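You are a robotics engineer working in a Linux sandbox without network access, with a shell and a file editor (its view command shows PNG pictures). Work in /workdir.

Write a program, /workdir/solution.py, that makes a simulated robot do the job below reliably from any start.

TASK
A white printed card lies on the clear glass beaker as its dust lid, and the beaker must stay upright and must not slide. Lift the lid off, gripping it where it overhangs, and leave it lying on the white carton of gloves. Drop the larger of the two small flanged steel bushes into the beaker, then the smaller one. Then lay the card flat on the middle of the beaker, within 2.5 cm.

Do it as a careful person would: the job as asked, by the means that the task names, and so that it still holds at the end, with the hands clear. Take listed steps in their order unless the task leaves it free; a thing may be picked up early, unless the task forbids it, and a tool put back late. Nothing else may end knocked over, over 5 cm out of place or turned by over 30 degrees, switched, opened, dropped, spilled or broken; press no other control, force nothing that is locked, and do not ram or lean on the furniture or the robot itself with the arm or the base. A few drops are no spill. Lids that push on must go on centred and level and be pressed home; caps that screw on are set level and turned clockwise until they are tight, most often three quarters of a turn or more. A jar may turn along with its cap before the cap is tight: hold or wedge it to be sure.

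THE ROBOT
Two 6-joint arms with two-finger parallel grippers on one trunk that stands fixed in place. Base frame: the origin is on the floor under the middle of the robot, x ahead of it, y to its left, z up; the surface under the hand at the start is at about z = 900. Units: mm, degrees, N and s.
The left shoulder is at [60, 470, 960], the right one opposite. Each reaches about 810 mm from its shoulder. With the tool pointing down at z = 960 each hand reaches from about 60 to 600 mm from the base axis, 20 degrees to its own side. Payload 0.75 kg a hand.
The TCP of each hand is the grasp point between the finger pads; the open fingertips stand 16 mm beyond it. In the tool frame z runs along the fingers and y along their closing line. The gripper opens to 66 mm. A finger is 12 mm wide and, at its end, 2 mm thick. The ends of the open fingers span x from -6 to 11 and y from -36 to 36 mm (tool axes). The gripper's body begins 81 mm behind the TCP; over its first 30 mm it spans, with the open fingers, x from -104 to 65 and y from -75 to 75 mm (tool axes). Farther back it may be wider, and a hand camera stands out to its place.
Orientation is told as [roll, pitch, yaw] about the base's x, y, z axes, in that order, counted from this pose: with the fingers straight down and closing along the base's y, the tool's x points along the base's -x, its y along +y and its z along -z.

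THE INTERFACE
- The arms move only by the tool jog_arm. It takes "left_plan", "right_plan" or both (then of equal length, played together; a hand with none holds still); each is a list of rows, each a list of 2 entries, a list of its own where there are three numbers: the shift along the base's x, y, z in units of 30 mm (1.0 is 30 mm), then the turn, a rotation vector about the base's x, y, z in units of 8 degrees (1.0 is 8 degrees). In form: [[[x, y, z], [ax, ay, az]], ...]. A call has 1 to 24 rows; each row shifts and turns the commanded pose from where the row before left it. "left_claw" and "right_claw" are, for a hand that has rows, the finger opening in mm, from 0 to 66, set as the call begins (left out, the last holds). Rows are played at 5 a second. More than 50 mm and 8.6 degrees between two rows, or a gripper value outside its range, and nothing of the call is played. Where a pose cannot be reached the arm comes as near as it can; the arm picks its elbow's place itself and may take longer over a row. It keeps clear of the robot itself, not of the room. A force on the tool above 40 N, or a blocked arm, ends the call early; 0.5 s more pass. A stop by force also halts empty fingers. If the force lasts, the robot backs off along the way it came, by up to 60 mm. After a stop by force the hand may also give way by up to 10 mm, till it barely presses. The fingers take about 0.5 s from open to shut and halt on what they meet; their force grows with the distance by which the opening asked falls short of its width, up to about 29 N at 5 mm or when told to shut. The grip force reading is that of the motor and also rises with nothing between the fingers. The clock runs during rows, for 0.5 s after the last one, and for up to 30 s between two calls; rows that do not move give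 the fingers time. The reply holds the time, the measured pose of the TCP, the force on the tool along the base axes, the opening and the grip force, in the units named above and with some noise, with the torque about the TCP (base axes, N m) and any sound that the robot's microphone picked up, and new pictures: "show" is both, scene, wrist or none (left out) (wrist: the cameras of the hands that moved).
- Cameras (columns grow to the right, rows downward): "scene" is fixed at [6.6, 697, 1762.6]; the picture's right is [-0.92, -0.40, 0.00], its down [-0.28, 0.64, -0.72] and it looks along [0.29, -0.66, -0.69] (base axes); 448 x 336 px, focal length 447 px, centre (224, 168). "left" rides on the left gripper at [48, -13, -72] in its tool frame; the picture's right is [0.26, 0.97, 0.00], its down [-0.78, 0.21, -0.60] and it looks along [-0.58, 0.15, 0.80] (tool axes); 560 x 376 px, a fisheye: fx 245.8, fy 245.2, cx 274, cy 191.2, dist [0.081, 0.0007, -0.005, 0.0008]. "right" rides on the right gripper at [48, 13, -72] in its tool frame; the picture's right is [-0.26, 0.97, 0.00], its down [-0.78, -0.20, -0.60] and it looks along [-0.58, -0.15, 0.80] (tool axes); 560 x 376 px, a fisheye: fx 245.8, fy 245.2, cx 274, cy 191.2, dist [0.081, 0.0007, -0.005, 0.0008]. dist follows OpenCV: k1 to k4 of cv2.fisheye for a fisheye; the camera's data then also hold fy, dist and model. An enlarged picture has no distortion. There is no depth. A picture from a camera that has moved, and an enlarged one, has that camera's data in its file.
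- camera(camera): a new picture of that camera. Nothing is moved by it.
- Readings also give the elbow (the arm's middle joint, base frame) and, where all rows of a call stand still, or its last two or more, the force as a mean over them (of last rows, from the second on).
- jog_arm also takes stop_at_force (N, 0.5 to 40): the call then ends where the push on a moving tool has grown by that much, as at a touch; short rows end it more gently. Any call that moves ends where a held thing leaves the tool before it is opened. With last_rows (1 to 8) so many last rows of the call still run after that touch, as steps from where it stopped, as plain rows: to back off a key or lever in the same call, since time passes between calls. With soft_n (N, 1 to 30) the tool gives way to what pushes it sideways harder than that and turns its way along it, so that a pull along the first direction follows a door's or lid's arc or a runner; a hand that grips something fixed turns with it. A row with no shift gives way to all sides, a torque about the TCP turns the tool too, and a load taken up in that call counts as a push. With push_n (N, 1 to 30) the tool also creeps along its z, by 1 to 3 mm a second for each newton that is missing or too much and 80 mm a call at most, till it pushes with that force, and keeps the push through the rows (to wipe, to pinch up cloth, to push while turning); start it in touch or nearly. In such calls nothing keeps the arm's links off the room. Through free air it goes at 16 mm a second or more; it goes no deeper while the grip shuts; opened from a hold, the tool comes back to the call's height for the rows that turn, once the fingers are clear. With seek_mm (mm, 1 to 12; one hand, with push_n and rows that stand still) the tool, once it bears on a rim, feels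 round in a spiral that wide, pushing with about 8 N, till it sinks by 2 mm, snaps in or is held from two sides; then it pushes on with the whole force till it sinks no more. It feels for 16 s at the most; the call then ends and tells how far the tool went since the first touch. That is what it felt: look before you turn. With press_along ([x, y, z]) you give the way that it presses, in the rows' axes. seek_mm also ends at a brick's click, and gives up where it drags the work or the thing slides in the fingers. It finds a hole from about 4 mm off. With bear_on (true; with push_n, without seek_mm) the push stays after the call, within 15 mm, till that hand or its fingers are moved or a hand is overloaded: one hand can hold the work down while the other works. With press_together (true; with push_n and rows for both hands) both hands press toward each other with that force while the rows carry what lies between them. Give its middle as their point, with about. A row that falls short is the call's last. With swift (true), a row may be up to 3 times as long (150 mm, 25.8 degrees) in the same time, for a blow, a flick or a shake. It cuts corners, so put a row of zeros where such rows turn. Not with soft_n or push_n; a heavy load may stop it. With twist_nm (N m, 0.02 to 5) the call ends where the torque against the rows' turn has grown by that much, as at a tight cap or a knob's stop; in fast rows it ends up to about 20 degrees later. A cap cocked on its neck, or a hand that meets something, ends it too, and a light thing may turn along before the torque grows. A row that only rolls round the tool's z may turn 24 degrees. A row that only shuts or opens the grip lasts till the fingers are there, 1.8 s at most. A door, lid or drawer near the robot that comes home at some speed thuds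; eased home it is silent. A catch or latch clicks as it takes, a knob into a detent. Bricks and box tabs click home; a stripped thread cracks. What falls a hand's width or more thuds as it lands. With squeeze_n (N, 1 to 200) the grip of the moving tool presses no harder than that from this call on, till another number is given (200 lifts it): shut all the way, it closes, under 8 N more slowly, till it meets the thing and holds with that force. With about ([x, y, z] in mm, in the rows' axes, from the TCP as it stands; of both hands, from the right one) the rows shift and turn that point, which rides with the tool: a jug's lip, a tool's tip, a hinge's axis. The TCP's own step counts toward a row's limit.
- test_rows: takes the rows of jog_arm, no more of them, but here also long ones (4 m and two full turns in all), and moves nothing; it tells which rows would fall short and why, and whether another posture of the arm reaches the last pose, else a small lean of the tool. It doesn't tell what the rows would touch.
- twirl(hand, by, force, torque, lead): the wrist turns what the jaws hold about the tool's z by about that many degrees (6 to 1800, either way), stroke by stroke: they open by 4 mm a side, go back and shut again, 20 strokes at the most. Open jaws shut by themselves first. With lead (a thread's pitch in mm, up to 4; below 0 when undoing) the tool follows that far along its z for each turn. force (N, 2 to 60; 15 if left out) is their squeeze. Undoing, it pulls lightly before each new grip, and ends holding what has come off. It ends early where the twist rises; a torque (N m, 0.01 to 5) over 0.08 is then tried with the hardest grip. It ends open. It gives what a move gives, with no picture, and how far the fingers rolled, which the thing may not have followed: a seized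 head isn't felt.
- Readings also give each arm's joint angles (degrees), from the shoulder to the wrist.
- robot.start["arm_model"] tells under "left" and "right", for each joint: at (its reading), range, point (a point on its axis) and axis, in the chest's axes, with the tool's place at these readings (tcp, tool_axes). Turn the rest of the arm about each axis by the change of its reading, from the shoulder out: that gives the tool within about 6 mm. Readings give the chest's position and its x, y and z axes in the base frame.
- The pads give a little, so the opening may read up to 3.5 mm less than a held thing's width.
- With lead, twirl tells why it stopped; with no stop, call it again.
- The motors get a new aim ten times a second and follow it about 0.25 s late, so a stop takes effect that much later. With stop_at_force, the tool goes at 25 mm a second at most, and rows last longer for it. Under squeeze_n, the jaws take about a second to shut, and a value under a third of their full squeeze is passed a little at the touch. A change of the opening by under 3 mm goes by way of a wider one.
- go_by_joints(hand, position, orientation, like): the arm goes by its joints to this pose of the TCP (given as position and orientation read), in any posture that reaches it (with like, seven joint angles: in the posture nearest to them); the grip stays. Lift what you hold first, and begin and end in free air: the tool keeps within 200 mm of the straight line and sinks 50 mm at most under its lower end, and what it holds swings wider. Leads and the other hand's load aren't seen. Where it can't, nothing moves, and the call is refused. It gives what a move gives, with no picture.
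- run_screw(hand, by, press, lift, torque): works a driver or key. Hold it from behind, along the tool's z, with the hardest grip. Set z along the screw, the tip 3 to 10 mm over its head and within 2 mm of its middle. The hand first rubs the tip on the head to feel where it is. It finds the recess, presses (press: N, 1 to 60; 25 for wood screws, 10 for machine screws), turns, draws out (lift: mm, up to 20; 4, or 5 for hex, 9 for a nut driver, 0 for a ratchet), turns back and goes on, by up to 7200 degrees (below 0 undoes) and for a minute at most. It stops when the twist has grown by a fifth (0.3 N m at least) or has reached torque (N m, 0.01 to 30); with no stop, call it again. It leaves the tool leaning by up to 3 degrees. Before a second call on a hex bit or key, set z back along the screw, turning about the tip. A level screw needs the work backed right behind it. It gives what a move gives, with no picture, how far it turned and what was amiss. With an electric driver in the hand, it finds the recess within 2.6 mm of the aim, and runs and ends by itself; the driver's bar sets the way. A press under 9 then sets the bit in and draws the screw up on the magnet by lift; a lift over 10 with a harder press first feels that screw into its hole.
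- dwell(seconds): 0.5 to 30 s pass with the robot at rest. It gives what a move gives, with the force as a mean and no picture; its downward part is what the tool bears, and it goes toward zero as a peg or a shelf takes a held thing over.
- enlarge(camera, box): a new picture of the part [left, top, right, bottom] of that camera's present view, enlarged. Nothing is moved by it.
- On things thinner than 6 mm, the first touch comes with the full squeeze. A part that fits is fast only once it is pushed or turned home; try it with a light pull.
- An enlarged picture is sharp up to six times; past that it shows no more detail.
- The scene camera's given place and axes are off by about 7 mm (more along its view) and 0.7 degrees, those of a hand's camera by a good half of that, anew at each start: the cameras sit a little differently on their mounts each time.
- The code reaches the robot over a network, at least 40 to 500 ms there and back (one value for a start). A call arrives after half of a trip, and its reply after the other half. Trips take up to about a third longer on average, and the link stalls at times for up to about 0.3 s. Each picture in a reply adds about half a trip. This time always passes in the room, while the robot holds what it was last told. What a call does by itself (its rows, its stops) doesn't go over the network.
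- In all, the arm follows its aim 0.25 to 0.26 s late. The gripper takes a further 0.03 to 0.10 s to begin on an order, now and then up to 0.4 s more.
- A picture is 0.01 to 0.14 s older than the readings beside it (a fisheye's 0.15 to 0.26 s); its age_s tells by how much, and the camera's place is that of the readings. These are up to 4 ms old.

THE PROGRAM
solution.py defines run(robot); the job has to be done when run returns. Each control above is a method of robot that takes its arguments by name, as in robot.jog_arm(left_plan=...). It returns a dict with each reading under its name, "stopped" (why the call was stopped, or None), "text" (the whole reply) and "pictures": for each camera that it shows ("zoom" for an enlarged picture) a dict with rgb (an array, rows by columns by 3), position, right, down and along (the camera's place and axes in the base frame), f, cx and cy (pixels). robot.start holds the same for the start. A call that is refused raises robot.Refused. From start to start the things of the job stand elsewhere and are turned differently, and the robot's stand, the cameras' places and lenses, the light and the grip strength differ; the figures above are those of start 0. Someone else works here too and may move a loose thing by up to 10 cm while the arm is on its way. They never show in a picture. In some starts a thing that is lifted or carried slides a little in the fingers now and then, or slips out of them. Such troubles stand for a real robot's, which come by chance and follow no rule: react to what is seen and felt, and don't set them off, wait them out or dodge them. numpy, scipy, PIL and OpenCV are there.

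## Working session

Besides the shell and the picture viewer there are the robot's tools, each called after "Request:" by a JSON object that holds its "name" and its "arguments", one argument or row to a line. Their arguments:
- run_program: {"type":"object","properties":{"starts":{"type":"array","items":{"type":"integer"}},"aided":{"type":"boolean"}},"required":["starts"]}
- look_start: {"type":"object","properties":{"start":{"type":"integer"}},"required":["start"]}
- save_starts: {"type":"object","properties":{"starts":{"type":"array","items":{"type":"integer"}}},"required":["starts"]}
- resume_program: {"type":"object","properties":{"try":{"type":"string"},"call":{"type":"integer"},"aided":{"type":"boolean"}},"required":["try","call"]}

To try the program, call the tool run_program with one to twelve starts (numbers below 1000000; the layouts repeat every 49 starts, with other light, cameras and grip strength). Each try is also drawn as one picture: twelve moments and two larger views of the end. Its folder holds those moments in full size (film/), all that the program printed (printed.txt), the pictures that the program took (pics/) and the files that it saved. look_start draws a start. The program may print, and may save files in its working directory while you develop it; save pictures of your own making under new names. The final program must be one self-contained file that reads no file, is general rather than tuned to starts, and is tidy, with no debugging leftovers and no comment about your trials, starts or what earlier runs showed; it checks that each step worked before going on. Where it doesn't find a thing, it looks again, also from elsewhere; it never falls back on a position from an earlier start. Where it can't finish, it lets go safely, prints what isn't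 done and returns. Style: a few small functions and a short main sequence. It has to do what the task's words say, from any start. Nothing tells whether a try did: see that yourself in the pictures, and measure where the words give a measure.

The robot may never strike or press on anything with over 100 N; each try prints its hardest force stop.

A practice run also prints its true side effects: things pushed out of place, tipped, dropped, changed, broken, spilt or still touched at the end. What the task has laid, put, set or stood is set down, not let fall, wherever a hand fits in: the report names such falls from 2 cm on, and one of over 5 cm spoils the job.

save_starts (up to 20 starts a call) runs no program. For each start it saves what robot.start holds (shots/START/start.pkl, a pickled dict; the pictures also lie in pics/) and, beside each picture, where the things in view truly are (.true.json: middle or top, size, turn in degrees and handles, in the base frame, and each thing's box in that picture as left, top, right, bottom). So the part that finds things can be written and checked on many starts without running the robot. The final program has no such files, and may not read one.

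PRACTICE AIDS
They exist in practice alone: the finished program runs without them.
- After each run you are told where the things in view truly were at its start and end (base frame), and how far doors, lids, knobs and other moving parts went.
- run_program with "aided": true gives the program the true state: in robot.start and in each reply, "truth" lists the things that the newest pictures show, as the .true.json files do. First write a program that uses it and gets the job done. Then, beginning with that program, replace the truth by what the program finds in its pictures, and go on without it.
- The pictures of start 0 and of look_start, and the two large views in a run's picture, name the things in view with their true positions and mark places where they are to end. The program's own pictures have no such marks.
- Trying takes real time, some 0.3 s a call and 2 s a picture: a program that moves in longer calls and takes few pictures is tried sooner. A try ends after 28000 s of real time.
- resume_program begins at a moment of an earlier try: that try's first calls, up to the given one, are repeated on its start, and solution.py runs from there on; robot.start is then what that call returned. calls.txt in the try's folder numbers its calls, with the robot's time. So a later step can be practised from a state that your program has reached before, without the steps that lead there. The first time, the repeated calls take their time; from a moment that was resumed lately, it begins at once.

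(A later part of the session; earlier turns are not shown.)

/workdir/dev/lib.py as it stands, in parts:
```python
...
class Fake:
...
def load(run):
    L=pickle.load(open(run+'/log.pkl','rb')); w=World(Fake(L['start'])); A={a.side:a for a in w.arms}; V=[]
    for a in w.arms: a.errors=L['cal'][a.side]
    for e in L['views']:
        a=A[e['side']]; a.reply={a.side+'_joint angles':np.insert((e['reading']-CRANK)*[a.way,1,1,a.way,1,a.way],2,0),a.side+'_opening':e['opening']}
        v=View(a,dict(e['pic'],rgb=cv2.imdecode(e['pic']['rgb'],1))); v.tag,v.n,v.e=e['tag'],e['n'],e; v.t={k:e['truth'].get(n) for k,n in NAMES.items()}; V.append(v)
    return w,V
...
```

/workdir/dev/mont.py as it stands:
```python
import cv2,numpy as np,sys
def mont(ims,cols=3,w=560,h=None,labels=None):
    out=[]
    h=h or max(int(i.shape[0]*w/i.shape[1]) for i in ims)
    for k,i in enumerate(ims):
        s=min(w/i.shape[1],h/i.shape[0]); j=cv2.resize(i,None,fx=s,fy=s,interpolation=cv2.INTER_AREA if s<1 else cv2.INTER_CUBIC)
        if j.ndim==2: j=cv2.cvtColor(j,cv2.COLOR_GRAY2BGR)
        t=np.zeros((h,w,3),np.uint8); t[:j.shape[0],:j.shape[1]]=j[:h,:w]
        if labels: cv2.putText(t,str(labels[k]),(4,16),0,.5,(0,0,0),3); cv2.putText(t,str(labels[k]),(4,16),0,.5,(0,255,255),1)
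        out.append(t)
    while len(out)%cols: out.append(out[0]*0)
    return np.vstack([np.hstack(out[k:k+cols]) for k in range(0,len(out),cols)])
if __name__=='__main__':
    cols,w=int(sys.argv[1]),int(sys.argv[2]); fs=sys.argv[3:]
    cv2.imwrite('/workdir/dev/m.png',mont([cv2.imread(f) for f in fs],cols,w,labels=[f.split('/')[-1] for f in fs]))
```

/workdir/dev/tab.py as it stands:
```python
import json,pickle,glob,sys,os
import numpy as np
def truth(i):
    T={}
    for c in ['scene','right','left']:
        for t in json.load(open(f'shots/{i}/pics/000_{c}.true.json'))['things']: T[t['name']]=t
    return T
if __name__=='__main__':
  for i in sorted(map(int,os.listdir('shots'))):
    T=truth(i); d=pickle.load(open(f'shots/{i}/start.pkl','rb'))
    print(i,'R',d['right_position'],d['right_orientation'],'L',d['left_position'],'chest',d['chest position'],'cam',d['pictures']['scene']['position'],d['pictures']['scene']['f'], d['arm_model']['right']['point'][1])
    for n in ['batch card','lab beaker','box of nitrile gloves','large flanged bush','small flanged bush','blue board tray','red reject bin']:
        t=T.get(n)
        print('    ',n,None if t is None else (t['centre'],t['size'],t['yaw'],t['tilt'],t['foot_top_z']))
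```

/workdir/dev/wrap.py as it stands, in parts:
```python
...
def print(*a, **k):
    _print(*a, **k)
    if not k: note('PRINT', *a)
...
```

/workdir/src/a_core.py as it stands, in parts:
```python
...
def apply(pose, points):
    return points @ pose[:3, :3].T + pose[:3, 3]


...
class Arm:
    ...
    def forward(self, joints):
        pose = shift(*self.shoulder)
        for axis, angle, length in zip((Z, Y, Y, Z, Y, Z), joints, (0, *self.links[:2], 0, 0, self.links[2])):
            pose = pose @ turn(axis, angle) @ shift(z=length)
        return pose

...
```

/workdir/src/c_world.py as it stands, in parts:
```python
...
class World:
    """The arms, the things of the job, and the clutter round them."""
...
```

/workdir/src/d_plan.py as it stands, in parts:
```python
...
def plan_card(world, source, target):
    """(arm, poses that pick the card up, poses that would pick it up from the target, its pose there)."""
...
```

Request:
{"name": "run_program", "arguments": {
  "starts": [50,62,63,64,65,66,67,68,70,71,72,75],
  "aided": true
}}

```text
start 50: the program ran to its end; ended at 603 s after 202 calls; force stops 0; side effects: none; picture: runs/017_start50/film.png
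truly, at the start (base frame, mm): batch card middle [437.0, -50.0, 996.0], turned 180.0 degrees; box of nitrile gloves middle [387.0, -337.0, 933.0], turned -2.0 degrees; large flanged bush middle [252.0, -72.0, 911.0], turned -3.0 degrees; lab beaker middle [437.0, -52.0, 947.0], turned 90.0 degrees; small flanged bush middle [346.0, -17.0, 910.0], turned 109.0 degrees; green pass bin middle [287.0, 350.0, 927.0], turned 90.0 degrees; ink pad middle [562.0, 455.0, 908.0], turned -90.0 degrees; bench brush middle [400.0, 660.0, 917.0], turned 175.0 degrees; cleaning sponge middle [570.0, 660.0, 916.0]; rubber stamp middle [627.0, 295.0, 936.0], turned 94.0 degrees; green circuit board middle [543.0, -219.0, 910.0], turned 93.0 degrees; green circuit board middle [543.0, -145.0, 910.0], turned 94.0 degrees; small silver module middle [542.0, -318.0, 918.0], turned 93.0 degrees; bench scale tare button middle [686.0, 375.0, 919.0], slid to -0.0 (shut 0.0, open 2.0); green circuit board middle [543.0, -71.0, 910.0], turned 86.0 degrees; red reject bin middle [522.0, 180.0, 927.0], turned 90.0 degrees
truly, at the end (base frame, mm): batch card middle [438.0, -53.0, 996.0], turned 180.0 degrees; box of nitrile gloves middle [387.0, -337.0, 933.0], turned -2.0 degrees; large flanged bush middle [442.0, -34.0, 915.0], turned -45.0 degrees; lab beaker middle [437.0, -52.0, 947.0], turned 90.0 degrees; small flanged bush middle [437.0, -64.0, 913.0], turned 173.0 degrees; green pass bin middle [287.0, 350.0, 927.0], turned 90.0 degrees; small silver module middle [542.0, -483.0, 918.0], turned 87.0 degrees; small silver module middle [542.0, -428.0, 918.0], turned 89.0 degrees; ink pad middle [562.0, 455.0, 908.0], turned -90.0 degrees; small silver module middle [542.0,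 -373.0, 918.0], turned 91.0 degrees; small silver module middle [542.0, -318.0, 918.0], turned 93.0 degrees; black module tray middle [572.0, -400.0, 906.0], turned 90.0 degrees; small silver module middle [602.0, -483.0, 918.0], turned 88.0 degrees; small silver module middle [602.0, -428.0, 918.0], turned 90.0 degrees; small silver module middle [602.0, -373.0, 918.0], turned 92.0 degrees
truly, parts that move: bench scale tare button slides from 0 (shut) to 2 (open) mm: -0 at the start, -0 to -0 on the way, -0 at the end; gauge plunger slides from 0 (shut) to 20 (open) mm: -0 at the start, -0 to -0 on the way, -0 at the end; tools drawer slides from 0 (shut) to 340 (open) mm: 0 at the start, 0 to 0 on the way, 0 at the end; press ram slides from -1 (shut) to 52 (open) mm: -0 at the start, -0 to -0 on the way, -0 at the end; marking press lever turns from 0 (shut) to 80 (open) degrees: -0 at the start, -0 to -0 on the way, -0 at the end; shims drawer slides from 0 (shut) to 340 (open) mm: 0 at the start, 0 to 0 on the way, 0 at the end; spares drawer slides from 0 (shut) to 340 (open) mm: 0 at the start, 0 to 0 on the way, 0 at the end
Done.

start 62: the program ran to its end; ended at 687 s after 242 calls; force stops 0; side effects: none; picture: runs/017_start62/film.png
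truly, at the start (base frame, mm): batch card middle [582.0, 50.0, 996.0], turned 138.0 degrees; box of nitrile gloves middle [440.0, -352.0, 933.0], turned 87.0 degrees; large flanged bush middle [472.0, -118.0, 911.0], turned -74.0 degrees; lab beaker middle [581.0, 49.0, 947.0], turned 48.0 degrees; small flanged bush middle [488.0, 56.0, 910.0], turned -148.0 degrees; green pass bin middle [372.0, 350.0, 927.0], turned 90.0 degrees; bench brush middle [450.0, 660.0, 917.0], turned 175.0 degrees; ink pad middle [647.0, 455.0, 908.0], turned -90.0 degrees
truly, at the end (base frame, mm): batch card middle [583.0, 51.0, 996.0], turned -87.0 degrees; box of nitrile gloves middle [440.0, -352.0, 933.0], turned 87.0 degrees; large flanged bush middle [572.0, 36.0, 915.0], turned -163.0 degrees; lab beaker middle [581.0, 49.0, 947.0], turned 48.0 degrees; small flanged bush middle [597.0, 55.0, 913.0], turned -70.0 degrees; green pass bin middle [372.0, 350.0, 927.0], turned 90.0 degrees; small silver module middle [627.0, -482.0, 918.0], turned 87.0 degrees; small silver module middle [627.0, -427.0, 918.0], turned 89.0 degrees; ink pad middle [647.0, 455.0, 908.0], turned -90.0 degrees; small silver module middle [627.0, -372.0, 918.0], turned 91.0 degrees; small silver module middle [627.0, -317.0, 918.0], turned 93.0 degrees
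truly, parts that move: tools drawer slides from 0 (shut) to 340 (open) mm: 0 at the start, 0 to 0 on the way, 0 at the end; bench scale tare button slides from 0 (shut) to 2 (open) mm: -0 at the start, -0 to -0 on the way, -0 at the end; gauge plunger slides from 0 (shut) to 20 (open) mm: -0 at the start, -0 to -0 on the way, -0 at the end; marking press lever turns from 0 (shut) to 80 (open) degrees: -0 at the start, -0 to -0 on the way, -0 at the end; press ram slides from -1 (shut) to 52 (open) mm: -0 at the start, -0 to -0 on the way, -0 at the end; shims drawer slides from 0 (shut) to 340 (open) mm: 0 at the start, 0 to 0 on the way, 0 at the end; spares drawer slides from 0 (shut) to 340 (open) mm: 0 at the start, 0 to 0 on the way, 0 at the end
Done.

start 63: the program ran to its end; ended at 610 s after 194 calls; force stops 0; side effects: none; picture: runs/017_start63/film.png
truly, at the start (base frame, mm): batch card middle [525.0, -91.0, 996.0], turned 69.0 degrees; box of nitrile gloves middle [373.0, -264.0, 933.0], turned -26.0 degrees; large flanged bush middle [293.0, -118.0, 911.0], turned -98.0 degrees; lab beaker middle [523.0, -90.0, 947.0], turned -21.0 degrees; small flanged bush middle [365.0, -24.0, 910.0], turned 52.0 degrees; green pass bin middle [361.0, 350.0, 927.0], turned 90.0 degrees; bench brush middle [450.0, 660.0, 917.0], turned 175.0 degrees; ink pad middle [636.0, 455.0, 908.0], turned -90.0 degrees; green circuit board middle [617.0, -219.0, 910.0], turned 93.0 degrees; green circuit board middle [617.0, -145.0, 910.0], turned 94.0 degrees; small silver module middle [616.0, -318.0, 918.0], turned 93.0 degrees; green circuit board middle [617.0, -71.0, 910.0], turned 86.0 degrees; shims drawer middle [442.0, -215.0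, 763.0], slid to 0.0 (shut 0.0, open 340.0); small silver module middle [616.0, -373.0, 918.0], turned 91.0 degrees
truly, at the end (base frame, mm): batch card middle [530.0, -97.0, 996.0], turned 65.0 degrees; box of nitrile gloves middle [373.0, -264.0, 933.0], turned -26.0 degrees; large flanged bush middle [528.0, -78.0, 916.0], turned 105.0 degrees; lab beaker middle [524.0, -90.0, 947.0], turned -21.0 degrees; small flanged bush middle [541.0, -100.0, 913.0], turned 71.0 degrees; green pass bin middle [361.0, 350.0, 927.0], turned 90.0 degrees; small silver module middle [616.0, -483.0, 918.0], turned 87.0 degrees; small silver module middle [616.0, -428.0, 918.0], turned 89.0 degrees; small silver module middle [616.0, -373.0, 918.0], turned 91.0 degrees; ink pad middle [636.0, 455.0, 908.0], turned -90.0 degrees; small silver module middle [616.0, -318.0, 918.0], turned 93.0 degrees; black module tray middle [646.0, -400.0, 906.0], turned 90.0 degrees; small silver module middle [676.0, -483.0, 918.0], turned 88.0 degrees
truly, parts that move: shims drawer slides from 0 (shut) to 340 (open) mm: 0 at the start, 0 to 0 on the way, 0 at the end; tools drawer slides from 0 (shut) to 340 (open) mm: 0 at the start, 0 to 0 on the way, 0 at the end; bench scale tare button slides from 0 (shut) to 2 (open) mm: -0 at the start, -0 to -0 on the way, -0 at the end; gauge plunger slides from 0 (shut) to 20 (open) mm: -0 at the start, -0 to -0 on the way, -0 at the end; press ram slides from -1 (shut) to 52 (open) mm: -0 at the start, -0 to -0 on the way, -0 at the end; marking press lever turns from 0 (shut) to 80 (open) degrees: -0 at the start, -0 to -0 on the way, -0 at the end; spares drawer slides from 0 (shut) to 340 (open) mm: 0 at the start, 0 to 0 on the way, 0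 at the end
Done.

start 64: the program ran to its end; ended at 667 s after 209 calls; force stops 0; side effects: none; picture: runs/017_start64/film.png
truly, at the start (base frame, mm): batch card middle [437.0, -50.0, 996.0], turned 180.0 degrees; box of nitrile gloves middle [366.0, -292.0, 933.0], turned 17.0 degrees; large flanged bush middle [260.0, -13.0, 911.0], turned 5.0 degrees; lab beaker middle [437.0, -52.0, 947.0], turned 90.0 degrees; small flanged bush middle [303.0, -7.0, 910.0], turned 71.0 degrees; green pass bin middle [287.0, 350.0, 927.0], turned 90.0 degrees; bench brush middle [400.0, 660.0, 917.0], turned 175.0 degrees; green circuit board middle [543.0, -219.0, 910.0], turned 93.0 degrees; green circuit board middle [543.0, -145.0, 910.0], turned 94.0 degrees; ink pad middle [562.0, 455.0, 908.0], turned -90.0 degrees; small silver module middle [542.0, -318.0, 918.0], turned 93.0 degrees; green circuit board middle [543.0, -71.0, 910.0], turned 86.0 degrees; blue board tray middle [572.0, -145.0, 904.0], turned 90.0 degrees; small silver module middle [542.0, -373.0, 918.0], turned 91.0 degrees; green circuit board middle [601.0, -145.0, 910.0], turned 91.0 degrees; green circuit board middle [601.0, -71.0, 910.0], turned 92.0 degrees
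truly, at the end (base frame, mm): batch card middle [436.0, -55.0, 996.0], turned 178.0 degrees; box of nitrile gloves middle [366.0, -292.0, 933.0], turned 17.0 degrees; large flanged bush middle [441.0, -46.0, 915.0], turned 13.0 degrees; lab beaker middle [437.0, -52.0, 947.0], turned 90.0 degrees; small flanged bush middle [438.0, -48.0, 937.0], turned 58.0 degrees; green pass bin middle [287.0, 350.0, 927.0], turned 90.0 degrees; small silver module middle [542.0, -483.0, 918.0], turned 87.0 degrees; small silver module middle [542.0, -428.0, 918.0], turned 89.0 degrees; small silver module middle [542.0, -373.0, 918.0], turned 91.0 degrees; ink pad middle [562.0, 455.0, 908.0], turned -90.0 degrees; small silver module middle [542.0, -318.0, 918.0], turned 93.0 degrees; black module tray middle [572.0, -400.0, 906.0], turned 90.0 degrees; small silver module middle [602.0, -483.0, 918.0], turned 88.0 degrees; small silver module middle [602.0, -428.0, 918.0], turned 90.0 degrees; small silver module middle [602.0, -373.0, 918.0], turned 92.0 degrees
truly, parts that move: bench scale tare button slides from 0 (shut) to 2 (open) mm: -0 at the start, -0 to -0 on the way, -0 at the end; gauge plunger slides from 0 (shut) to 20 (open) mm: -0 at the start, -0 to -0 on the way, -0 at the end; tools drawer slides from 0 (shut) to 340 (open) mm: 0 at the start, 0 to 0 on the way, 0 at the end; shims drawer slides from 0 (shut) to 340 (open) mm: 0 at the start, 0 to 0 on the way, 0 at the end
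Done.

start 65: the program ran to its end; ended at 667 s after 204 calls; force stops 0; side effects: none; picture: runs/017_start65/film.png
truly, at the start (base frame, mm): batch card middle [542.0, -117.0, 996.0], turned -5.0 degrees; box of nitrile gloves middle [352.0, -249.0, 933.0], turned -99.0 degrees; large flanged bush middle [247.0, -202.0, 911.0], turned -79.0 degrees; lab beaker middle [542.0, -115.0, 947.0], turned -95.0 degrees; small flanged bush middle [440.0, 3.0, 910.0], turned 102.0 degrees; bench brush middle [400.0, 610.0, 917.0], turned 175.0 degrees; green pass bin middle [382.0, 300.0, 927.0], turned 90.0 degrees; cleaning sponge middle [570.0, 610.0, 916.0]; shims drawer middle [392.0, -265.0, 763.0], slid to 0.0 (shut 0.0, open 340.0); ink pad middle [657.0, 405.0, 908.0], turned -90.0 degrees; green circuit board middle [638.0, -195.0, 910.0], turned 94.0 degrees; green circuit board middle [638.0, -269.0, 910.0], turned 93.0 degrees; green circuit board middle [638.0, -121.0, 910.0], turned 86.0 degrees
truly, at the end (base frame, mm): batch card middle [543.0, -115.0, 996.0], turned -6.0 degrees; box of nitrile gloves middle [352.0, -249.0, 933.0], turned -99.0 degrees; large flanged bush middle [553.0, -110.0, 915.0], turned -44.0 degrees; lab beaker middle [543.0, -114.0, 947.0], turned -95.0 degrees; small flanged bush middle [532.0, -130.0, 913.0], turned 167.0 degrees; bench brush middle [400.0, 610.0, 917.0], turned 175.0 degrees; green pass bin middle [382.0, 300.0, 927.0], turned 90.0 degrees; cleaning sponge middle [570.0, 610.0, 916.0]; small silver module middle [637.0, -477.0, 918.0], turned 89.0 degrees; ink pad middle [657.0, 405.0, 908.0], turned -90.0 degrees; small silver module middle [637.0, -422.0, 918.0], turned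 91.0 degrees; small silver module middle [637.0, -532.0, 918.0], turned 87.0 degrees; small silver module middle [637.0, -367.0, 918.0], turned 93.0 degrees
truly, parts that move: shims drawer slides from 0 (shut) to 340 (open) mm: 0 at the start, 0 to 0 on the way, 0 at the end; gauge plunger slides from 0 (shut) to 20 (open) mm: -0 at the start, -0 to -0 on the way, -0 at the end; height gauge slide slides from 0 (shut) to 80 (open) mm: 80 at the start, 80 to 80 on the way, 80 at the end; marking press lever turns from 0 (shut) to 80 (open) degrees: -0 at the start, -0 to -0 on the way, -0 at the end; flux remover spray trigger turns from 0 (shut) to 20 (open) degrees: -0 at the start, -0 to -0 on the way, -0 at the end; bench scale tare button slides from 0 (shut) to 2 (open) mm: -0 at the start, -0 to -0 on the way, -0 at the end; tools drawer slides from 0 (shut) to 340 (open) mm: 0 at the start, 0 to 0 on the way, 0 at the end; press ram slides from -1 (shut) to 52 (open) mm: -0 at the start, -0 to -0 on the way, -0 at the end
Done.

start 66: the program ran to its end; ended at 694 s after 224 calls; force stops 0; side effects: none; picture: runs/017_start66/film.png
truly, at the start (base frame, mm): batch card middle [549.0, -29.0, 996.0], turned 114.0 degrees; box of nitrile gloves middle [375.0, -178.0, 933.0], turned -5.0 degrees; large flanged bush middle [303.0, -59.0, 911.0], turned -146.0 degrees; lab beaker middle [547.0, -30.0, 947.0], turned 24.0 degrees; small flanged bush middle [256.0, 33.0, 910.0], turned 162.0 degrees; green pass bin middle [403.0, 350.0, 927.0], turned 90.0 degrees; bench brush middle [400.0, 660.0, 917.0], turned 175.0 degrees; cleaning sponge middle [570.0, 660.0, 916.0]; shims drawer middle [392.0, -215.0, 763.0], slid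 to 0.0 (shut 0.0, open 340.0); green circuit board middle [659.0, -219.0, 910.0], turned 93.0 degrees; green circuit board middle [659.0, -145.0, 910.0], turned 94.0 degrees
truly, at the end (base frame, mm): batch card middle [549.0, -28.0, 996.0], turned 114.0 degrees; box of nitrile gloves middle [375.0, -178.0, 933.0], turned -5.0 degrees; large flanged bush middle [557.0, -14.0, 915.0], turned -176.0 degrees; lab beaker middle [548.0, -29.0, 947.0], turned 24.0 degrees; small flanged bush middle [568.0, -36.0, 914.0], turned 161.0 degrees; green pass bin middle [403.0, 350.0, 927.0], turned 90.0 degrees; cleaning sponge middle [570.0, 660.0, 916.0]; small silver module middle [658.0, -483.0, 918.0], turned 87.0 degrees; small silver module middle [658.0, -428.0, 918.0], turned 89.0 degrees; small silver module middle [658.0, -373.0, 918.0], turned 91.0 degrees
truly, parts that move: shims drawer slides from 0 (shut) to 340 (open) mm: 0 at the start, 0 to 0 on the way, 0 at the end; tools drawer slides from 0 (shut) to 340 (open) mm: 0 at the start, 0 to 0 on the way, 0 at the end; gauge plunger slides from 0 (shut) to 20 (open) mm: -0 at the start, -0 to -0 on the way, -0 at the end; marking press lever turns from 0 (shut) to 80 (open) degrees: -0 at the start, -0 to -0 on the way, -0 at the end; height gauge slide slides from 0 (shut) to 80 (open) mm: 80 at the start, 80 to 80 on the way, 80 at the end; press ram slides from -1 (shut) to 52 (open) mm: -0 at the start, -0 to -0 on the way, -0 at the end; bench scale tare button slides from 0 (shut) to 2 (open) mm: -0 at the start, -0 to -0 on the way, -0 at the end; green test key slides from 0 (shut) to 4 (open) mm: -0 at the start, -0 to -0 on the way, -0 at the end
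Done.

start 67: the program ran to its end; ended at 522 s after 190 calls; force stops 0; side effects: none; picture: runs/017_start67/film.png
truly, at the start (base frame, mm): batch card middle [493.0, -50.0, 996.0], turned 180.0 degrees; box of nitrile gloves middle [407.0, -306.0, 933.0], turned 62.0 degrees; large flanged bush middle [297.0, -63.0, 911.0], turned -146.0 degrees; lab beaker middle [493.0, -52.0, 947.0], turned 90.0 degrees; small flanged bush middle [403.0, -99.0, 910.0], turned 167.0 degrees; green pass bin middle [343.0, 350.0, 927.0], turned 90.0 degrees; bench brush middle [450.0, 660.0, 917.0], turned 175.0 degrees; ink pad middle [618.0, 455.0, 908.0], turned -90.0 degrees; green circuit board middle [599.0, -219.0, 910.0], turned 93.0 degrees; green circuit board middle [599.0, -145.0, 910.0], turned 94.0 degrees; small silver module middle [598.0, -318.0, 918.0], turned 93.0 degrees; green circuit board middle [599.0, -71.0, 910.0], turned 86.0 degrees; small silver module middle [598.0, -373.0, 918.0], turned 91.0 degrees; cleaning sponge middle [620.0, 660.0, 916.0]; shims drawer middle [442.0, -215.0, 763.0], slid to 0.0 (shut 0.0, open 340.0); blue board tray middle [628.0, -145.0, 904.0], turned 90.0 degrees
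truly, at the end (base frame, mm): batch card middle [494.0, -51.0, 996.0], turned 180.0 degrees; box of nitrile gloves middle [407.0, -306.0, 933.0], turned 62.0 degrees; large flanged bush middle [492.0, -36.0, 916.0], turned 136.0 degrees; lab beaker middle [494.0, -51.0, 947.0], turned 90.0 degrees; small flanged bush middle [511.0, -56.0, 913.0], turned -90.0 degrees; green pass bin middle [343.0, 350.0, 927.0], turned 90.0 degrees; small silver module middle [598.0, -483.0, 918.0], turned 87.0 degrees; small silver module middle [598.0, -428.0, 918.0], turned 89.0 degrees; ink pad middle [618.0, 455.0, 908.0], turned -90.0 degrees; small silver module middle [598.0, -373.0, 918.0], turned 91.0 degrees; small silver module middle [598.0, -318.0, 918.0], turned 93.0 degrees; black module tray middle [628.0, -400.0, 906.0], turned 90.0 degrees; small silver module middle [658.0, -483.0, 918.0], turned 88.0 degrees; small silver module middle [658.0, -428.0, 918.0], turned 90.0 degrees
truly, parts that move: shims drawer slides from 0 (shut) to 340 (open) mm: 0 at the start, 0 to 0 on the way, 0 at the end; tools drawer slides from 0 (shut) to 340 (open) mm: 0 at the start, 0 to 0 on the way, 0 at the end; bench scale tare button slides from 0 (shut) to 2 (open) mm: -0 at the start, -0 to -0 on the way, -0 at the end; gauge plunger slides from 0 (shut) to 20 (open) mm: -0 at the start, -0 to -0 on the way, -0 at the end; marking press lever turns from 0 (shut) to 80 (open) degrees: -0 at the start, -0 to -0 on the way, -0 at the end; press ram slides from -1 (shut) to 52 (open) mm: -0 at the start, -0 to -0 on the way, -0 at the end; spares drawer slides from 0 (shut) to 340 (open) mm: 0 at the start, 0 to 0 on the way, 0 at the end
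Done.

start 68: the program ran to its end; ended at 587 s after 217 calls; force stops 0; side effects: none; picture: runs/017_start68/film.png
truly, at the start (base frame, mm): batch card middle [513.0, 98.0, 996.0], turned -125.0 degrees; box of nitrile gloves middle [318.0, -284.0, 933.0], turned -101.0 degrees; large flanged bush middle [237.0, 73.0, 911.0], turned -15.0 degrees; lab beaker middle [514.0, 97.0, 947.0], turned 145.0 degrees; small flanged bush middle [299.0, 144.0, 910.0], turned 66.0 degrees; small silver module middle [542.0, -433.0, 918.0], turned 87.0 degrees; small silver module middle [542.0, -378.0, 918.0], turned 89.0 degrees; green pass bin middle [287.0, 400.0, 927.0], turned 90.0 degrees; red reject bin middle [522.0, 230.0, 927.0], turned 90.0 degrees; small silver module middle [542.0, -323.0, 918.0], turned 91.0 degrees; small silver module middle [602.0, -433.0, 918.0], turned 88.0 degrees; black module tray middle [572.0, -350.0, 906.0], turned 90.0 degrees; small silver module middle [602.0, -378.0, 918.0], turned 90.0 degrees; small silver module middle [542.0, -268.0, 918.0], turned 93.0 degrees; green circuit board middle [543.0, -21.0, 910.0], turned 86.0 degrees; small silver module middle [602.0, -323.0, 918.0], turned 92.0 degrees
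truly, at the end (base frame, mm): batch card middle [517.0, 95.0, 996.0], turned -124.0 degrees; box of nitrile gloves middle [318.0, -284.0, 933.0], turned -101.0 degrees; large flanged bush middle [524.0, 92.0, 915.0], turned 5.0 degrees; lab beaker middle [515.0, 96.0, 947.0], turned 145.0 degrees; small flanged bush middle [527.0, 83.0, 937.0], turned 68.0 degrees; green pass bin middle [287.0, 400.0, 927.0], turned 90.0 degrees; small silver module middle [542.0, -433.0, 918.0], turned 87.0 degrees; small silver module middle [542.0, -378.0, 918.0], turned 89.0 degrees; small silver module middle [542.0, -323.0, 918.0], turned 91.0 degrees; small silver module middle [602.0, -433.0, 918.0], turned 88.0 degrees; black module tray middle [572.0, -350.0, 906.0], turned 90.0 degrees; small silver module middle [602.0, -378.0, 918.0], turned 90.0 degrees; small silver module middle [542.0, -268.0, 918.0], turned 93.0 degrees; rubber stamp middle [627.0, 345.0, 936.0], turned 94.0 degrees; red reject bin middle [522.0, 230.0, 927.0], turned 90.0 degrees; small silver module middle [602.0, -323.0, 918.0], turned 92.0 degrees
truly, parts that move: tools drawer slides from 0 (shut) to 340 (open) mm: 0 at the start, 0 to 0 on the way, 0 at the end; bench scale tare button slides from 0 (shut) to 2 (open) mm: -0 at the start, -0 to -0 on the way, -0 at the end; gauge plunger slides from 0 (shut) to 20 (open) mm: -0 at the start, -0 to -0 on the way, -0 at the end; marking press lever turns from 0 (shut) to 80 (open) degrees: -0 at the start, -0 to -0 on the way, -0 at the end; press ram slides from -1 (shut) to 52 (open) mm: -0 at the start, -0 to -0 on the way, -0 at the end; shims drawer slides from 0 (shut) to 340 (open) mm: 0 at the start, 0 to 0 on the way, 0 at the end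; packing drawer slides from 0 (shut) to 340 (open) mm: 0 at the start, 0 to 0 on the way, 0 at the end
Done.

start 70: the program ran to its end; ended at 700 s after 238 calls; force stops 0; side effects: none; picture: runs/017_start70/film.png
truly, at the start (base frame, mm): batch card middle [545.0, 1.0, 996.0], turned -73.0 degrees; box of nitrile gloves middle [427.0, -353.0, 933.0], turned -104.0 degrees; large flanged bush middle [310.0, -78.0, 911.0], turned -112.0 degrees; lab beaker middle [547.0, 2.0, 947.0], turned -163.0 degrees; small flanged bush middle [290.0, -11.0, 910.0], turned -123.0 degrees; green pass bin middle [362.0, 300.0, 927.0], turned 90.0 degrees; bench brush middle [450.0, 610.0, 917.0], turned 175.0 degrees; green circuit board middle [618.0, -195.0, 910.0], turned 94.0 degrees; green circuit board middle [618.0, -121.0, 910.0], turned 86.0 degrees; ink pad middle [637.0, 405.0, 908.0], turned -90.0 degrees; green circuit board middle [618.0, -269.0, 910.0], turned 93.0 degrees; cleaning sponge middle [620.0, 610.0, 916.0]; blue board tray middle [647.0, -195.0, 904.0], turned 90.0 degrees
truly, at the end (base frame, mm): batch card middle [541.0, 4.0, 996.0], turned -120.0 degrees; box of nitrile gloves middle [427.0, -353.0, 933.0], turned -104.0 degrees; large flanged bush middle [540.0, 15.0, 916.0], turned -90.0 degrees; lab beaker middle [547.0, 2.0, 947.0], turned -163.0 degrees; small flanged bush middle [545.0, -18.0, 914.0], turned -120.0 degrees; green pass bin middle [362.0, 300.0, 927.0], turned 90.0 degrees; small silver module middle [617.0, -478.0, 918.0], turned 89.0 degrees; small silver module middle [617.0, -423.0, 918.0], turned 91.0 degrees; small silver module middle [617.0, -533.0, 918.0], turned 87.0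 degrees; ink pad middle [637.0, 405.0, 908.0], turned -90.0 degrees; small silver module middle [617.0, -368.0, 918.0], turned 93.0 degrees; cleaning sponge middle [620.0, 610.0, 916.0]
truly, parts that move: bench scale tare button slides from 0 (shut) to 2 (open) mm: -0 at the start, -0 to -0 on the way, -0 at the end; marking press lever turns from 0 (shut) to 80 (open) degrees: -0 at the start, -0 to -0 on the way, -0 at the end; tools drawer slides from 0 (shut) to 340 (open) mm: 0 at the start, 0 to 0 on the way, 0 at the end; press ram slides from -1 (shut) to 52 (open) mm: -0 at the start, -0 to -0 on the way, -0 at the end; shims drawer slides from 0 (shut) to 340 (open) mm: 0 at the start, 0 to 0 on the way, 0 at the end; gauge plunger slides from 0 (shut) to 20 (open) mm: -0 at the start, -0 to -0 on the way, -0 at the end; spares drawer slides from 0 (shut) to 340 (open) mm: 0 at the start, 0 to 0 on the way, 0 at the end; packing drawer slides from 0 (shut) to 340 (open) mm: 0 at the start, 0 to 0 on the way, 0 at the end
Done.

start 71: the program ran to its end; ended at 710 s after 237 calls; force stops 0; side effects: none; picture: runs/017_start71/film.png
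truly, at the start (base frame, mm): batch card middle [559.0, 36.0, 996.0], turned 79.0 degrees; box of nitrile gloves middle [393.0, -372.0, 933.0], turned -171.0 degrees; large flanged bush middle [340.0, -34.0, 911.0], turned 23.0 degrees; lab beaker middle [557.0, 37.0, 947.0], turned -11.0 degrees; small flanged bush middle [356.0, -85.0, 910.0], turned 103.0 degrees; green pass bin middle [374.0, 350.0, 927.0], turned 90.0 degrees; bench brush middle [450.0, 660.0, 917.0], turned 175.0 degrees; ink pad middle [649.0, 455.0, 908.0], turned -90.0 degrees
truly, at the end (base frame, mm): batch card middle [558.0, 38.0, 996.0], turned 80.0 degrees; box of nitrile gloves middle [393.0, -372.0, 933.0], turned -171.0 degrees; large flanged bush middle [574.0, 27.0, 915.0], turned 43.0 degrees; lab beaker middle [557.0, 36.0, 947.0], turned -11.0 degrees; small flanged bush middle [550.0, 53.0, 913.0], turned 15.0 degrees; green pass bin middle [374.0, 350.0, 927.0], turned 90.0 degrees; small silver module middle [629.0, -482.0, 918.0], turned 87.0 degrees; small silver module middle [629.0, -427.0, 918.0], turned 89.0 degrees; ink pad middle [649.0, 455.0, 908.0], turned -90.0 degrees; small silver module middle [629.0, -372.0, 918.0], turned 91.0 degrees; small silver module middle [629.0, -317.0, 918.0], turned 93.0 degrees
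truly, parts that move: tools drawer slides from 0 (shut) to 340 (open) mm: 0 at the start, 0 to 0 on the way, 0 at the end; gauge plunger slides from 0 (shut) to 20 (open) mm: -0 at the start, -0 to -0 on the way, -0 at the end; bench scale tare button slides from 0 (shut) to 2 (open) mm: -0 at the start, -0 to -0 on the way, -0 at the end; marking press lever turns from 0 (shut) to 80 (open) degrees: -0 at the start, -0 to -0 on the way, -0 at the end; press ram slides from -1 (shut) to 52 (open) mm: -0 at the start, -0 to -0 on the way, -0 at the end; shims drawer slides from 0 (shut) to 340 (open) mm: 0 at the start, 0 to 0 on the way, 0 at the end; spares drawer slides from 0 (shut) to 340 (open) mm: 0 at the start, 0 to 0 on the way, 0 at the end
Done.

start 72: the program ran to its end; ended at 657 s after 225 calls; force stops 0; side effects: none; picture: runs/017_start72/film.png
truly, at the start (base frame, mm): batch card middle [481.0, -122.0, 996.0], turned 94.0 degrees; box of nitrile gloves middle [362.0, -326.0, 933.0], turned -177.0 degrees; large flanged bush middle [336.0, -144.0, 911.0], turned 109.0 degrees; lab beaker middle [479.0, -122.0, 947.0], turned 4.0 degrees; small flanged bush middle [253.0, 151.0, 910.0], turned 56.0 degrees; green pass bin middle [350.0, 372.0, 927.0], turned 90.0 degrees; bench brush middle [400.0, 660.0, 917.0], turned 175.0 degrees; small silver module middle [605.0, -295.0, 918.0], turned 93.0 degrees; small silver module middle [605.0, -350.0, 918.0], turned 91.0 degrees; ink pad middle [625.0, 477.0, 908.0], turned -90.0 degrees; green circuit board middle [606.0, -197.0, 910.0], turned 93.0 degrees; small silver module middle [605.0, -405.0, 918.0], turned 89.0 degrees; cleaning sponge middle [570.0, 660.0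, 916.0]; green circuit board middle [606.0, -123.0, 910.0], turned 94.0 degrees; small silver module middle [605.0, -460.0, 918.0], turned 87.0 degrees; black module tray middle [635.0, -378.0, 906.0], turned 90.0 degrees
truly, at the end (base frame, mm): batch card middle [479.0, -122.0, 996.0], turned 94.0 degrees; box of nitrile gloves middle [362.0, -326.0, 933.0], turned -177.0 degrees; large flanged bush middle [493.0, -110.0, 915.0], turned 102.0 degrees; lab beaker middle [480.0, -121.0, 947.0], turned 4.0 degrees; small flanged bush middle [472.0, -128.0, 913.0], turned -43.0 degrees; green pass bin middle [350.0, 372.0, 927.0], turned 90.0 degrees; small silver module middle [605.0, -460.0, 918.0], turned 87.0 degrees; small silver module middle [605.0, -405.0, 918.0], turned 89.0 degrees; small silver module middle [605.0, -350.0, 918.0], turned 91.0 degrees; small silver module middle [605.0, -295.0, 918.0], turned 93.0 degrees
truly, parts that move: shims drawer slides from 0 (shut) to 340 (open) mm: 0 at the start, 0 to 0 on the way, 0 at the end; tools drawer slides from 0 (shut) to 340 (open) mm: 0 at the start, 0 to 0 on the way, 0 at the end; bench scale tare button slides from 0 (shut) to 2 (open) mm: -0 at the start, -0 to -0 on the way, -0 at the end; gauge plunger slides from 0 (shut) to 20 (open) mm: -0 at the start, -0 to -0 on the way, -0 at the end; marking press lever turns from 0 (shut) to 80 (open) degrees: -0 at the start, -0 to -0 on the way, -0 at the end; press ram slides from -1 (shut) to 52 (open) mm: -0 at the start, -0 to -0 on the way, -0 at the end; height gauge slide slides from 0 (shut) to 80 (open) mm: 80 at the start, 80 to 80 on the way, 80 at the end; packing drawer slides from 0 (shut) to 340 (open) mm: 0 at the start, 0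 to 0 on the way, 0 at the end
Trouble: the small bush is no longer where it was
Done.

start 75: the program ran to its end; ended at 699 s after 226 calls; force stops 0; side effects: none; picture: runs/017_start75/film.png
truly, at the start (base frame, mm): batch card middle [516.0, -27.0, 996.0], turned 76.0 degrees; box of nitrile gloves middle [408.0, -213.0, 933.0], turned -119.0 degrees; large flanged bush middle [336.0, 19.0, 911.0], turned -159.0 degrees; lab beaker middle [514.0, -26.0, 947.0], turned -14.0 degrees; small flanged bush middle [316.0, 91.0, 910.0], turned -152.0 degrees; green pass bin middle [350.0, 378.0, 927.0], turned 90.0 degrees; red reject bin middle [585.0, 208.0, 927.0], turned 90.0 degrees; green circuit board middle [606.0, -117.0, 910.0], turned 94.0 degrees; green circuit board middle [606.0, -191.0, 910.0], turned 93.0 degrees; shims drawer middle [392.0, -215.0, 763.0], slid to 0.0 (shut 0.0, open 340.0)
truly, at the end (base frame, mm): batch card middle [517.0, -27.0, 996.0], turned 77.0 degrees; box of nitrile gloves middle [408.0, -213.0, 933.0], turned -119.0 degrees; large flanged bush middle [530.0, -16.0, 915.0], turned -167.0 degrees; lab beaker middle [514.0, -26.0, 947.0], turned -14.0 degrees; small flanged bush middle [507.0, -44.0, 913.0], turned 68.0 degrees; green pass bin middle [350.0, 378.0, 927.0], turned 90.0 degrees; small silver module middle [605.0, -454.0, 918.0], turned 87.0 degrees; small silver module middle [605.0, -399.0, 918.0], turned 89.0 degrees; ink pad middle [625.0, 483.0, 908.0], turned -90.0 degrees; small silver module middle [605.0, -344.0, 918.0], turned 91.0 degrees; small silver module middle [605.0, -289.0, 918.0], turned 93.0 degrees; black module tray middle [635.0, -372.0, 906.0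], turned 90.0 degrees; small silver module middle [665.0, -454.0, 918.0], turned 88.0 degrees
truly, parts that move: shims drawer slides from 0 (shut) to 340 (open) mm: 0 at the start, 0 to 0 on the way, 0 at the end; tools drawer slides from 0 (shut) to 340 (open) mm: 0 at the start, 0 to 0 on the way, 0 at the end; bench scale tare button slides from 0 (shut) to 2 (open) mm: -0 at the start, -0 to -0 on the way, -0 at the end; gauge plunger slides from 0 (shut) to 20 (open) mm: -0 at the start, -0 to -0 on the way, -0 at the end; marking press lever turns from 0 (shut) to 80 (open) degrees: -0 at the start, -0 to -0 on the way, -0 at the end; press ram slides from -1 (shut) to 52 (open) mm: -0 at the start, -0 to -0 on the way, -0 at the end; height gauge slide slides from 0 (shut) to 80 (open) mm: 80 at the start, 80 to 80 on the way, 80 at the end; spares drawer slides from 0 (shut) to 340 (open) mm: 0 at the start, 0 to 0 on the way, 0 at the end
Done.
```

```bash
cd /workdir && cat > dev/w10.py <<'E'
import sys,re,glob,numpy as np
for d in sorted(glob.glob(sys.argv[1])):
    hold=None; out=[]; T={}; offs=[]
    for l in open(d+'/notes.txt'):
        m=re.search(r' T (.*) \[(.*)\] ',l)
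        if m: T[m[1]]=np.array(eval(m[2]))
        if '> drop_bush (., large' in l and not offs: offs.append(np.linalg.norm((T['batch card']-T['box of nitrile gloves'])[:2]))
        m=re.search(r'#\d+ (.) \d+ claw (\S+) .* open (\S+)',l)
        if not m: continue
        if m[2]=='0': hold=[float(m[3])]
        elif hold and m[2]=='None': hold.append(float(m[3]))
        elif hold: out.append('%.1f-%.1f'%(min(hold),max(hold))); hold=None
    print(d[9:],*out,'c%.0f'%offs[0],end=' | ')
E
python dev/w10.py 'runs/01[567]_*'; grep -h "claw 0 " runs/0*/notes.txt | sed -E 's/.*open ([-0-9.]+).*/\1/' | sort -n | head -12 | tr '\n' ' '
```

```text
start14 1.2-1.2 20.4-20.4 13.4-13.4 1.2-1.2 c26 | start20 1.2-1.2 20.9-20.9 13.8-13.8 1.2-1.2 c33 | start24 1.3-1.3 20.0-20.0 13.8-13.8 1.3-1.3 c32 | start27 1.4-1.4 20.7-20.7 14.1-14.1 1.4-1.4 c31 | start29 1.1-1.1 19.9-19.9 13.7-13.9 1.3-1.3 c30 | start31 1.1-1.1 20.5-20.7 13.4-13.4 1.1-1.1 c27 | start32 1.2-1.2 20.4-20.4 13.2-13.2 1.2-1.2 c40 | start33 1.4-1.4 19.6-19.6 13.3-13.6 1.4-1.4 c28 | start34 1.0-1.4 20.7-20.7 13.9-13.9 1.0-1.0 c35 | start35 1.2-1.2 19.4-19.4 13.4-13.4 1.3-1.3 c73 | start36 1.4-1.4 20.5-20.5 13.8-13.8 1.1-1.1 c29 | start6 1.2-1.2 20.8-20.8 12.9-12.9 1.2-1.2 c27 | start49 1.4-1.4 20.6-21.4 13.2-13.2 1.4-1.4 c25 | start50 1.4-1.4 20.7-20.8 15.1-15.2 c32 | start51 1.3-1.3 20.2-20.2 13.3-13.3 1.1-1.3 c28 | start52 1.2-1.2 20.0-20.0 20.5-20.5 14.0-14.0 1.2-1.2 c33 | start53 1.3-1.3 20.0-20.8 13.0-13.1 1.3-1.3 c44 | start54 1.3-1.3 20.2-20.2 14.0-14.1 1.3-1.3 c35 | start56 1.3-1.3 20.6-20.6 13.3-13.3 1.1-1.1 c27 | start57 1.2-1.2 19.8-19.8 13.8-13.8 1.2-1.2 c22 | start58 1.2-1.2 19.9-19.9 12.7-12.7 0.0-1.2 1.2-1.2 c28 | start59 1.1-1.1 20.7-20.7 13.3-13.3 1.1-1.1 c30 | start60 1.0-1.3 20.1-20.1 13.9-13.9 0.0-1.0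 c26 | start61 1.3-1.3 20.5-20.5 13.1-13.1 1.3-1.3 c27 | start50 1.3-1.3 21.0-21.1 15.3-15.3 1.3-1.3 c30 | start62 1.2-1.2 20.2-20.2 13.0-13.0 1.2-1.2 c31 | start63 1.3-1.3 20.6-20.8 13.9-13.9 1.3-1.3 c76 | start64 1.4-1.4 19.7-19.7 13.9-13.9 1.4-1.4 c33 | start65 1.3-1.3 20.2-20.4 13.4-13.4 0.8-0.8 c26 | start66 1.1-1.1 20.5-20.9 14.1-14.1 1.1-1.1 c22 | start67 1.3-1.3 20.2-20.2 14.1-14.1 1.3-1.3 c29 | start68 1.4-1.4 20.6-20.6 13.6-13.6 1.4-1.4 c50 | start70 1.2-1.2 20.3-20.7 13.7-13.7 1.2-1.2 c24 | start71 1.3-1.3 20.5-20.5 14.4-14.4 1.3-1.3 c32 | start72 1.1-1.1 20.3-20.3 15.4-15.4 1.1-1.1 c24 | start75 1.3-1.3 20.3-20.5 13.8-13.8 1.3-1.3 c34 | claw 0 113.9 20.7 29.0 [283.4 -18.9 921.7] None {'stopped': None, 'time': 113.9} claw 0 14.8 0.0 22.7 [ 281.2  170.  1055.6] None {'stopped': None, 'time': 14.8} claw 0 153.8 13.8 29.1 [274.9  34.6 922.1] None {'stopped': None, 'time': 153.8} claw 0 33.9 1.2 28.8 [ 492.4  -81.9 1031.1] None {'stopped': None, 'time': 33.9} claw 0 53.3 0.0 22.8 [ 490.9  -69.9 1066.1] None {'stopped': None, 'time': 53.3} claw 0 53.6 0.0 22.5 [ 491.3  -81.2 1026.6] None {'stopped': None, 'time': 53.6} 0.8 1.0 1.0 1.0 1.1 1.1 
```

```bash
cd /workdir && cat > dev/w11.py <<'E'
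import sys,re,glob,numpy as np
sys.path.insert(0,'dev')
from lib import *
for d in sys.argv[1:]:
    L=pickle.load(open(d+'/log.pkl','rb')); w=World(Fake(L['start'])); A={a.side[0]:a for a in w.arms}
    hold=False; print('\n',d)
    for l in open(d+'/notes.txt'):
        m=re.search(r' T batch card \[(.*)\] (\S+) (\S+)',l)
        if m: c=np.array(eval(m[1])); tilt=m[3]
        m=re.search(r'#\d+ (.) \d+ claw (\S+) .* open (\S+)',l)
        if m:
            arm=A[m[1]]; op=float(m[3])
            if m[2]=='0': hold=op<3; hold and print()
            elif m[2]!='None': hold=False
        m=re.search(r'miss .* q \[([^\]]*)\] dq',l)
        if m and hold: print(op,apply(inv(arm.forward(np.array(m[1].split(),float))),c).round().astype(int),'t'+tilt,end='; ')
E
python dev/w11.py runs/016_start58 runs/016_start60 runs/017_start63 runs/017_start65 runs/015_start34 runs/017_start70; grep -n -B1 -A12 "#204 r 2 claw 0" runs/016_start58/notes.txt | grep "#" | cut -c1-130
```

```text
 runs/016_start58

1.2 [-1  0 61] t7; 1.2 [ 4  1 62] t11; 1.2 [ 9 -6 60] t11; 1.2 [ 7 -1 61] t11; 1.2 [ 3  1 63] t11; 
1.2 [ 9 -5 63] t10; 0.0 [14 -3 82] t4; 0.0 [15 -7 81] t4; 0.0 [15 -1 82] t4; 0.0 [18 -2 82] t4; 
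1.2 [19 -3 73] t5; 1.2 [20  1 73] t6; 1.2 [23 -3 73] t6; 1.2 [20 -8 73] t6; 1.2 [20 -6 73] t5; 
 runs/016_start60

1.3 [13  2 61] t7; 1.0 [ 7 -1 67] t9; 1.0 [12 -3 62] t8; 1.0 [10 -3 63] t8; 1.0 [ 7 -1 62] t8; 
1.0 [-2 -1 68] t9; 0.3 [22 -4 71] t4; 0.3 [22 -1 70] t4; 0.0 [ 22 -11  72] t4; 0.0 [23 -3 72] t4; 
 runs/017_start63

1.3 [-32  -2  62] t8; 1.3 [-27   3  50] t12; 1.3 [-25  -1  50] t12; 1.3 [-25   2  50] t12; 1.3 [-31   0  50] t12; 
1.3 [-31  -3  53] t12; 1.3 [-33   0  64] t7; 1.3 [-37   5  59] t7; 1.3 [-38  -1  59] t8; 1.3 [-33   4  59] t7; 
 runs/017_start65

1.3 [ 5 -1 66] t7; 1.3 [ 3 -3 62] t11; 1.3 [ 2 -1 62] t11; 1.3 [ 0 -1 58] t11; 1.3 [-3  0 57] t11; 
0.8 [-3 -4 63] t9; 0.8 [ 3 -2 67] t5; 0.8 [ 4 -4 66] t5; 0.8 [  1 -13  66] t5; 0.8 [  2 -12  65] t5; 
 runs/015_start34

1.4 [-32   4  63] t8; 1.0 [-29   6  52] t11; 1.0 [-33   7  52] t12; 1.0 [-31  -1  55] t12; 1.0 [-33  -4  53] t12; 1.0 [-29  -3  54] t12; 1.0 [-30  -1  53] t11; 1.0 [-30   5  53] t11; 1.0 [-32   1  54] t11; 
1.0 [-29   2  55] t11; 1.0 [-25   3  59] t7; 1.0 [-28   2  58] t7; 1.0 [-24   6  59] t7; 1.0 [-26   7  59] t7; 
 runs/017_start70

1.2 [30  2 54] t12; 1.2 [16 -3 56] t16; 1.2 [18 -2 55] t16; 1.2 [11 -3 60] t16; 1.2 [14 -2 55] t16; 
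1.2 [-13  -1  52] t16; 1.2 [-24   2  48] t7; 1.2 [-24   2  48] t7; 1.2 [-25   2  50] t7; 1.2 [-22   0  50] t8; 438: 541.5  663     #204 r 2 claw 0 [291.0, -343.0, 983.7] F [-2.5, 0.6, -1.1] open 1.2 27.1  
440- 544.9  668     #205 r 14 claw None [293.0, -342.2, 1079.3] F [-4.8, 2.5, -3.1] open 1.2 27.7  
443- 550.3  675     #206 r 24 claw None [371.7, -333.8, 1152.1] F [-11.4, -5.4, -11.5] open 1.2 27.4  
445- 555.7  682     #207 r 24 claw None [413.7, -240.8, 1219.8] F [0.1, -1.8, 3.2] open 1.2 27.8  
447- 559.9  686     #208 r 18 claw None [370.3, -26.3, 1110.5] F [1.4, 4.4, -0.1] open 0.0 27.0  
```

```bash
cd /workdir && cat > dev/w12.py <<'E'
import sys,re,glob,numpy as np
sys.path.insert(0,'dev')
from lib import *
rows=[]
for d in sorted(glob.glob(sys.argv[1])):
    w=World(Fake(pickle.load(open(d+'/log.pkl','rb'))['start'])); A={a.side[0]:a for a in w.arms}
    hold=False; plan=None
    for l in open(d+'/notes.txt'):
        m=re.search(r' T batch card \[(.*)\] (\S+) (\S+)',l)
        if m: c=np.array(eval(m[1]))
        m=re.search(r'< plan_card.*<\[([^\]]*)\] \S+>\) cpu',l)
        if m: plan=np.array(m[1].split(),float)
        m=re.search(r'miss .* q \[([^\]]*)\] dq',l)
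        if m and hold: Q.append(np.array(m[1].split(),float))
        m=re.search(r'^ *(\S+) +\d+ +#\d+ (.) \d+ claw (\S+) .* open (\S+)',l)
        if m:
            arm=A[m[2]]
            if m[3]=='0': hold=float(m[4])<3; t0=float(m[1]); Q=[]
            elif m[3]!='None' and hold:
                hold=False
                if len(Q)>1:
                    tilt=max(np.degrees(np.arccos(arm.forward(Q[0]+s*(Q[1]-Q[0]))[2,1]*np.sign(arm.forward(Q[0])[2,1]))) for s in np.linspace(0,1,20))
                    rows.append((norm((c-plan)[:2]),d[5:].replace('_start','/'),tilt,float(m[1])-t0,op))
            op=float(m[4])
rows.sort(reverse=True)
for r in rows[:12]: print('%.0f mm %s tilt %.0f %.0fs open %.1f'%r)
R=np.array([[r[0],r[2],r[3]] for r in rows]); print(len(R),'tilt>45:',(R[:,1]>45).sum(),'median err',np.median(R[R[:,1]>45,0]),np.median(R[R[:,1]<=45,0]))
E
python dev/w12.py 'runs/01[4567]_*'
```

```text
18 mm 016/58 tilt 72 27s open 0.0
16 mm 015/32 tilt 102 29s open 1.2
15 mm 014/21 tilt 95 27s open 1.3
14 mm 017/63 tilt 79 30s open 1.3
11 mm 017/70 tilt 96 28s open 1.2
11 mm 016/59 tilt 13 20s open 1.1
10 mm 017/70 tilt 16 18s open 1.2
10 mm 015/14 tilt 28 19s open 1.2
10 mm 014/19 tilt 16 19s open 1.1
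10 mm 017/71 tilt 15 23s open 1.3
10 mm 015/34 tilt 132 38s open 1.0
9 mm 017/63 tilt 80 31s open 1.3
92 tilt>45: 35 median err 8.115417426109415 5.7271284253105526
```

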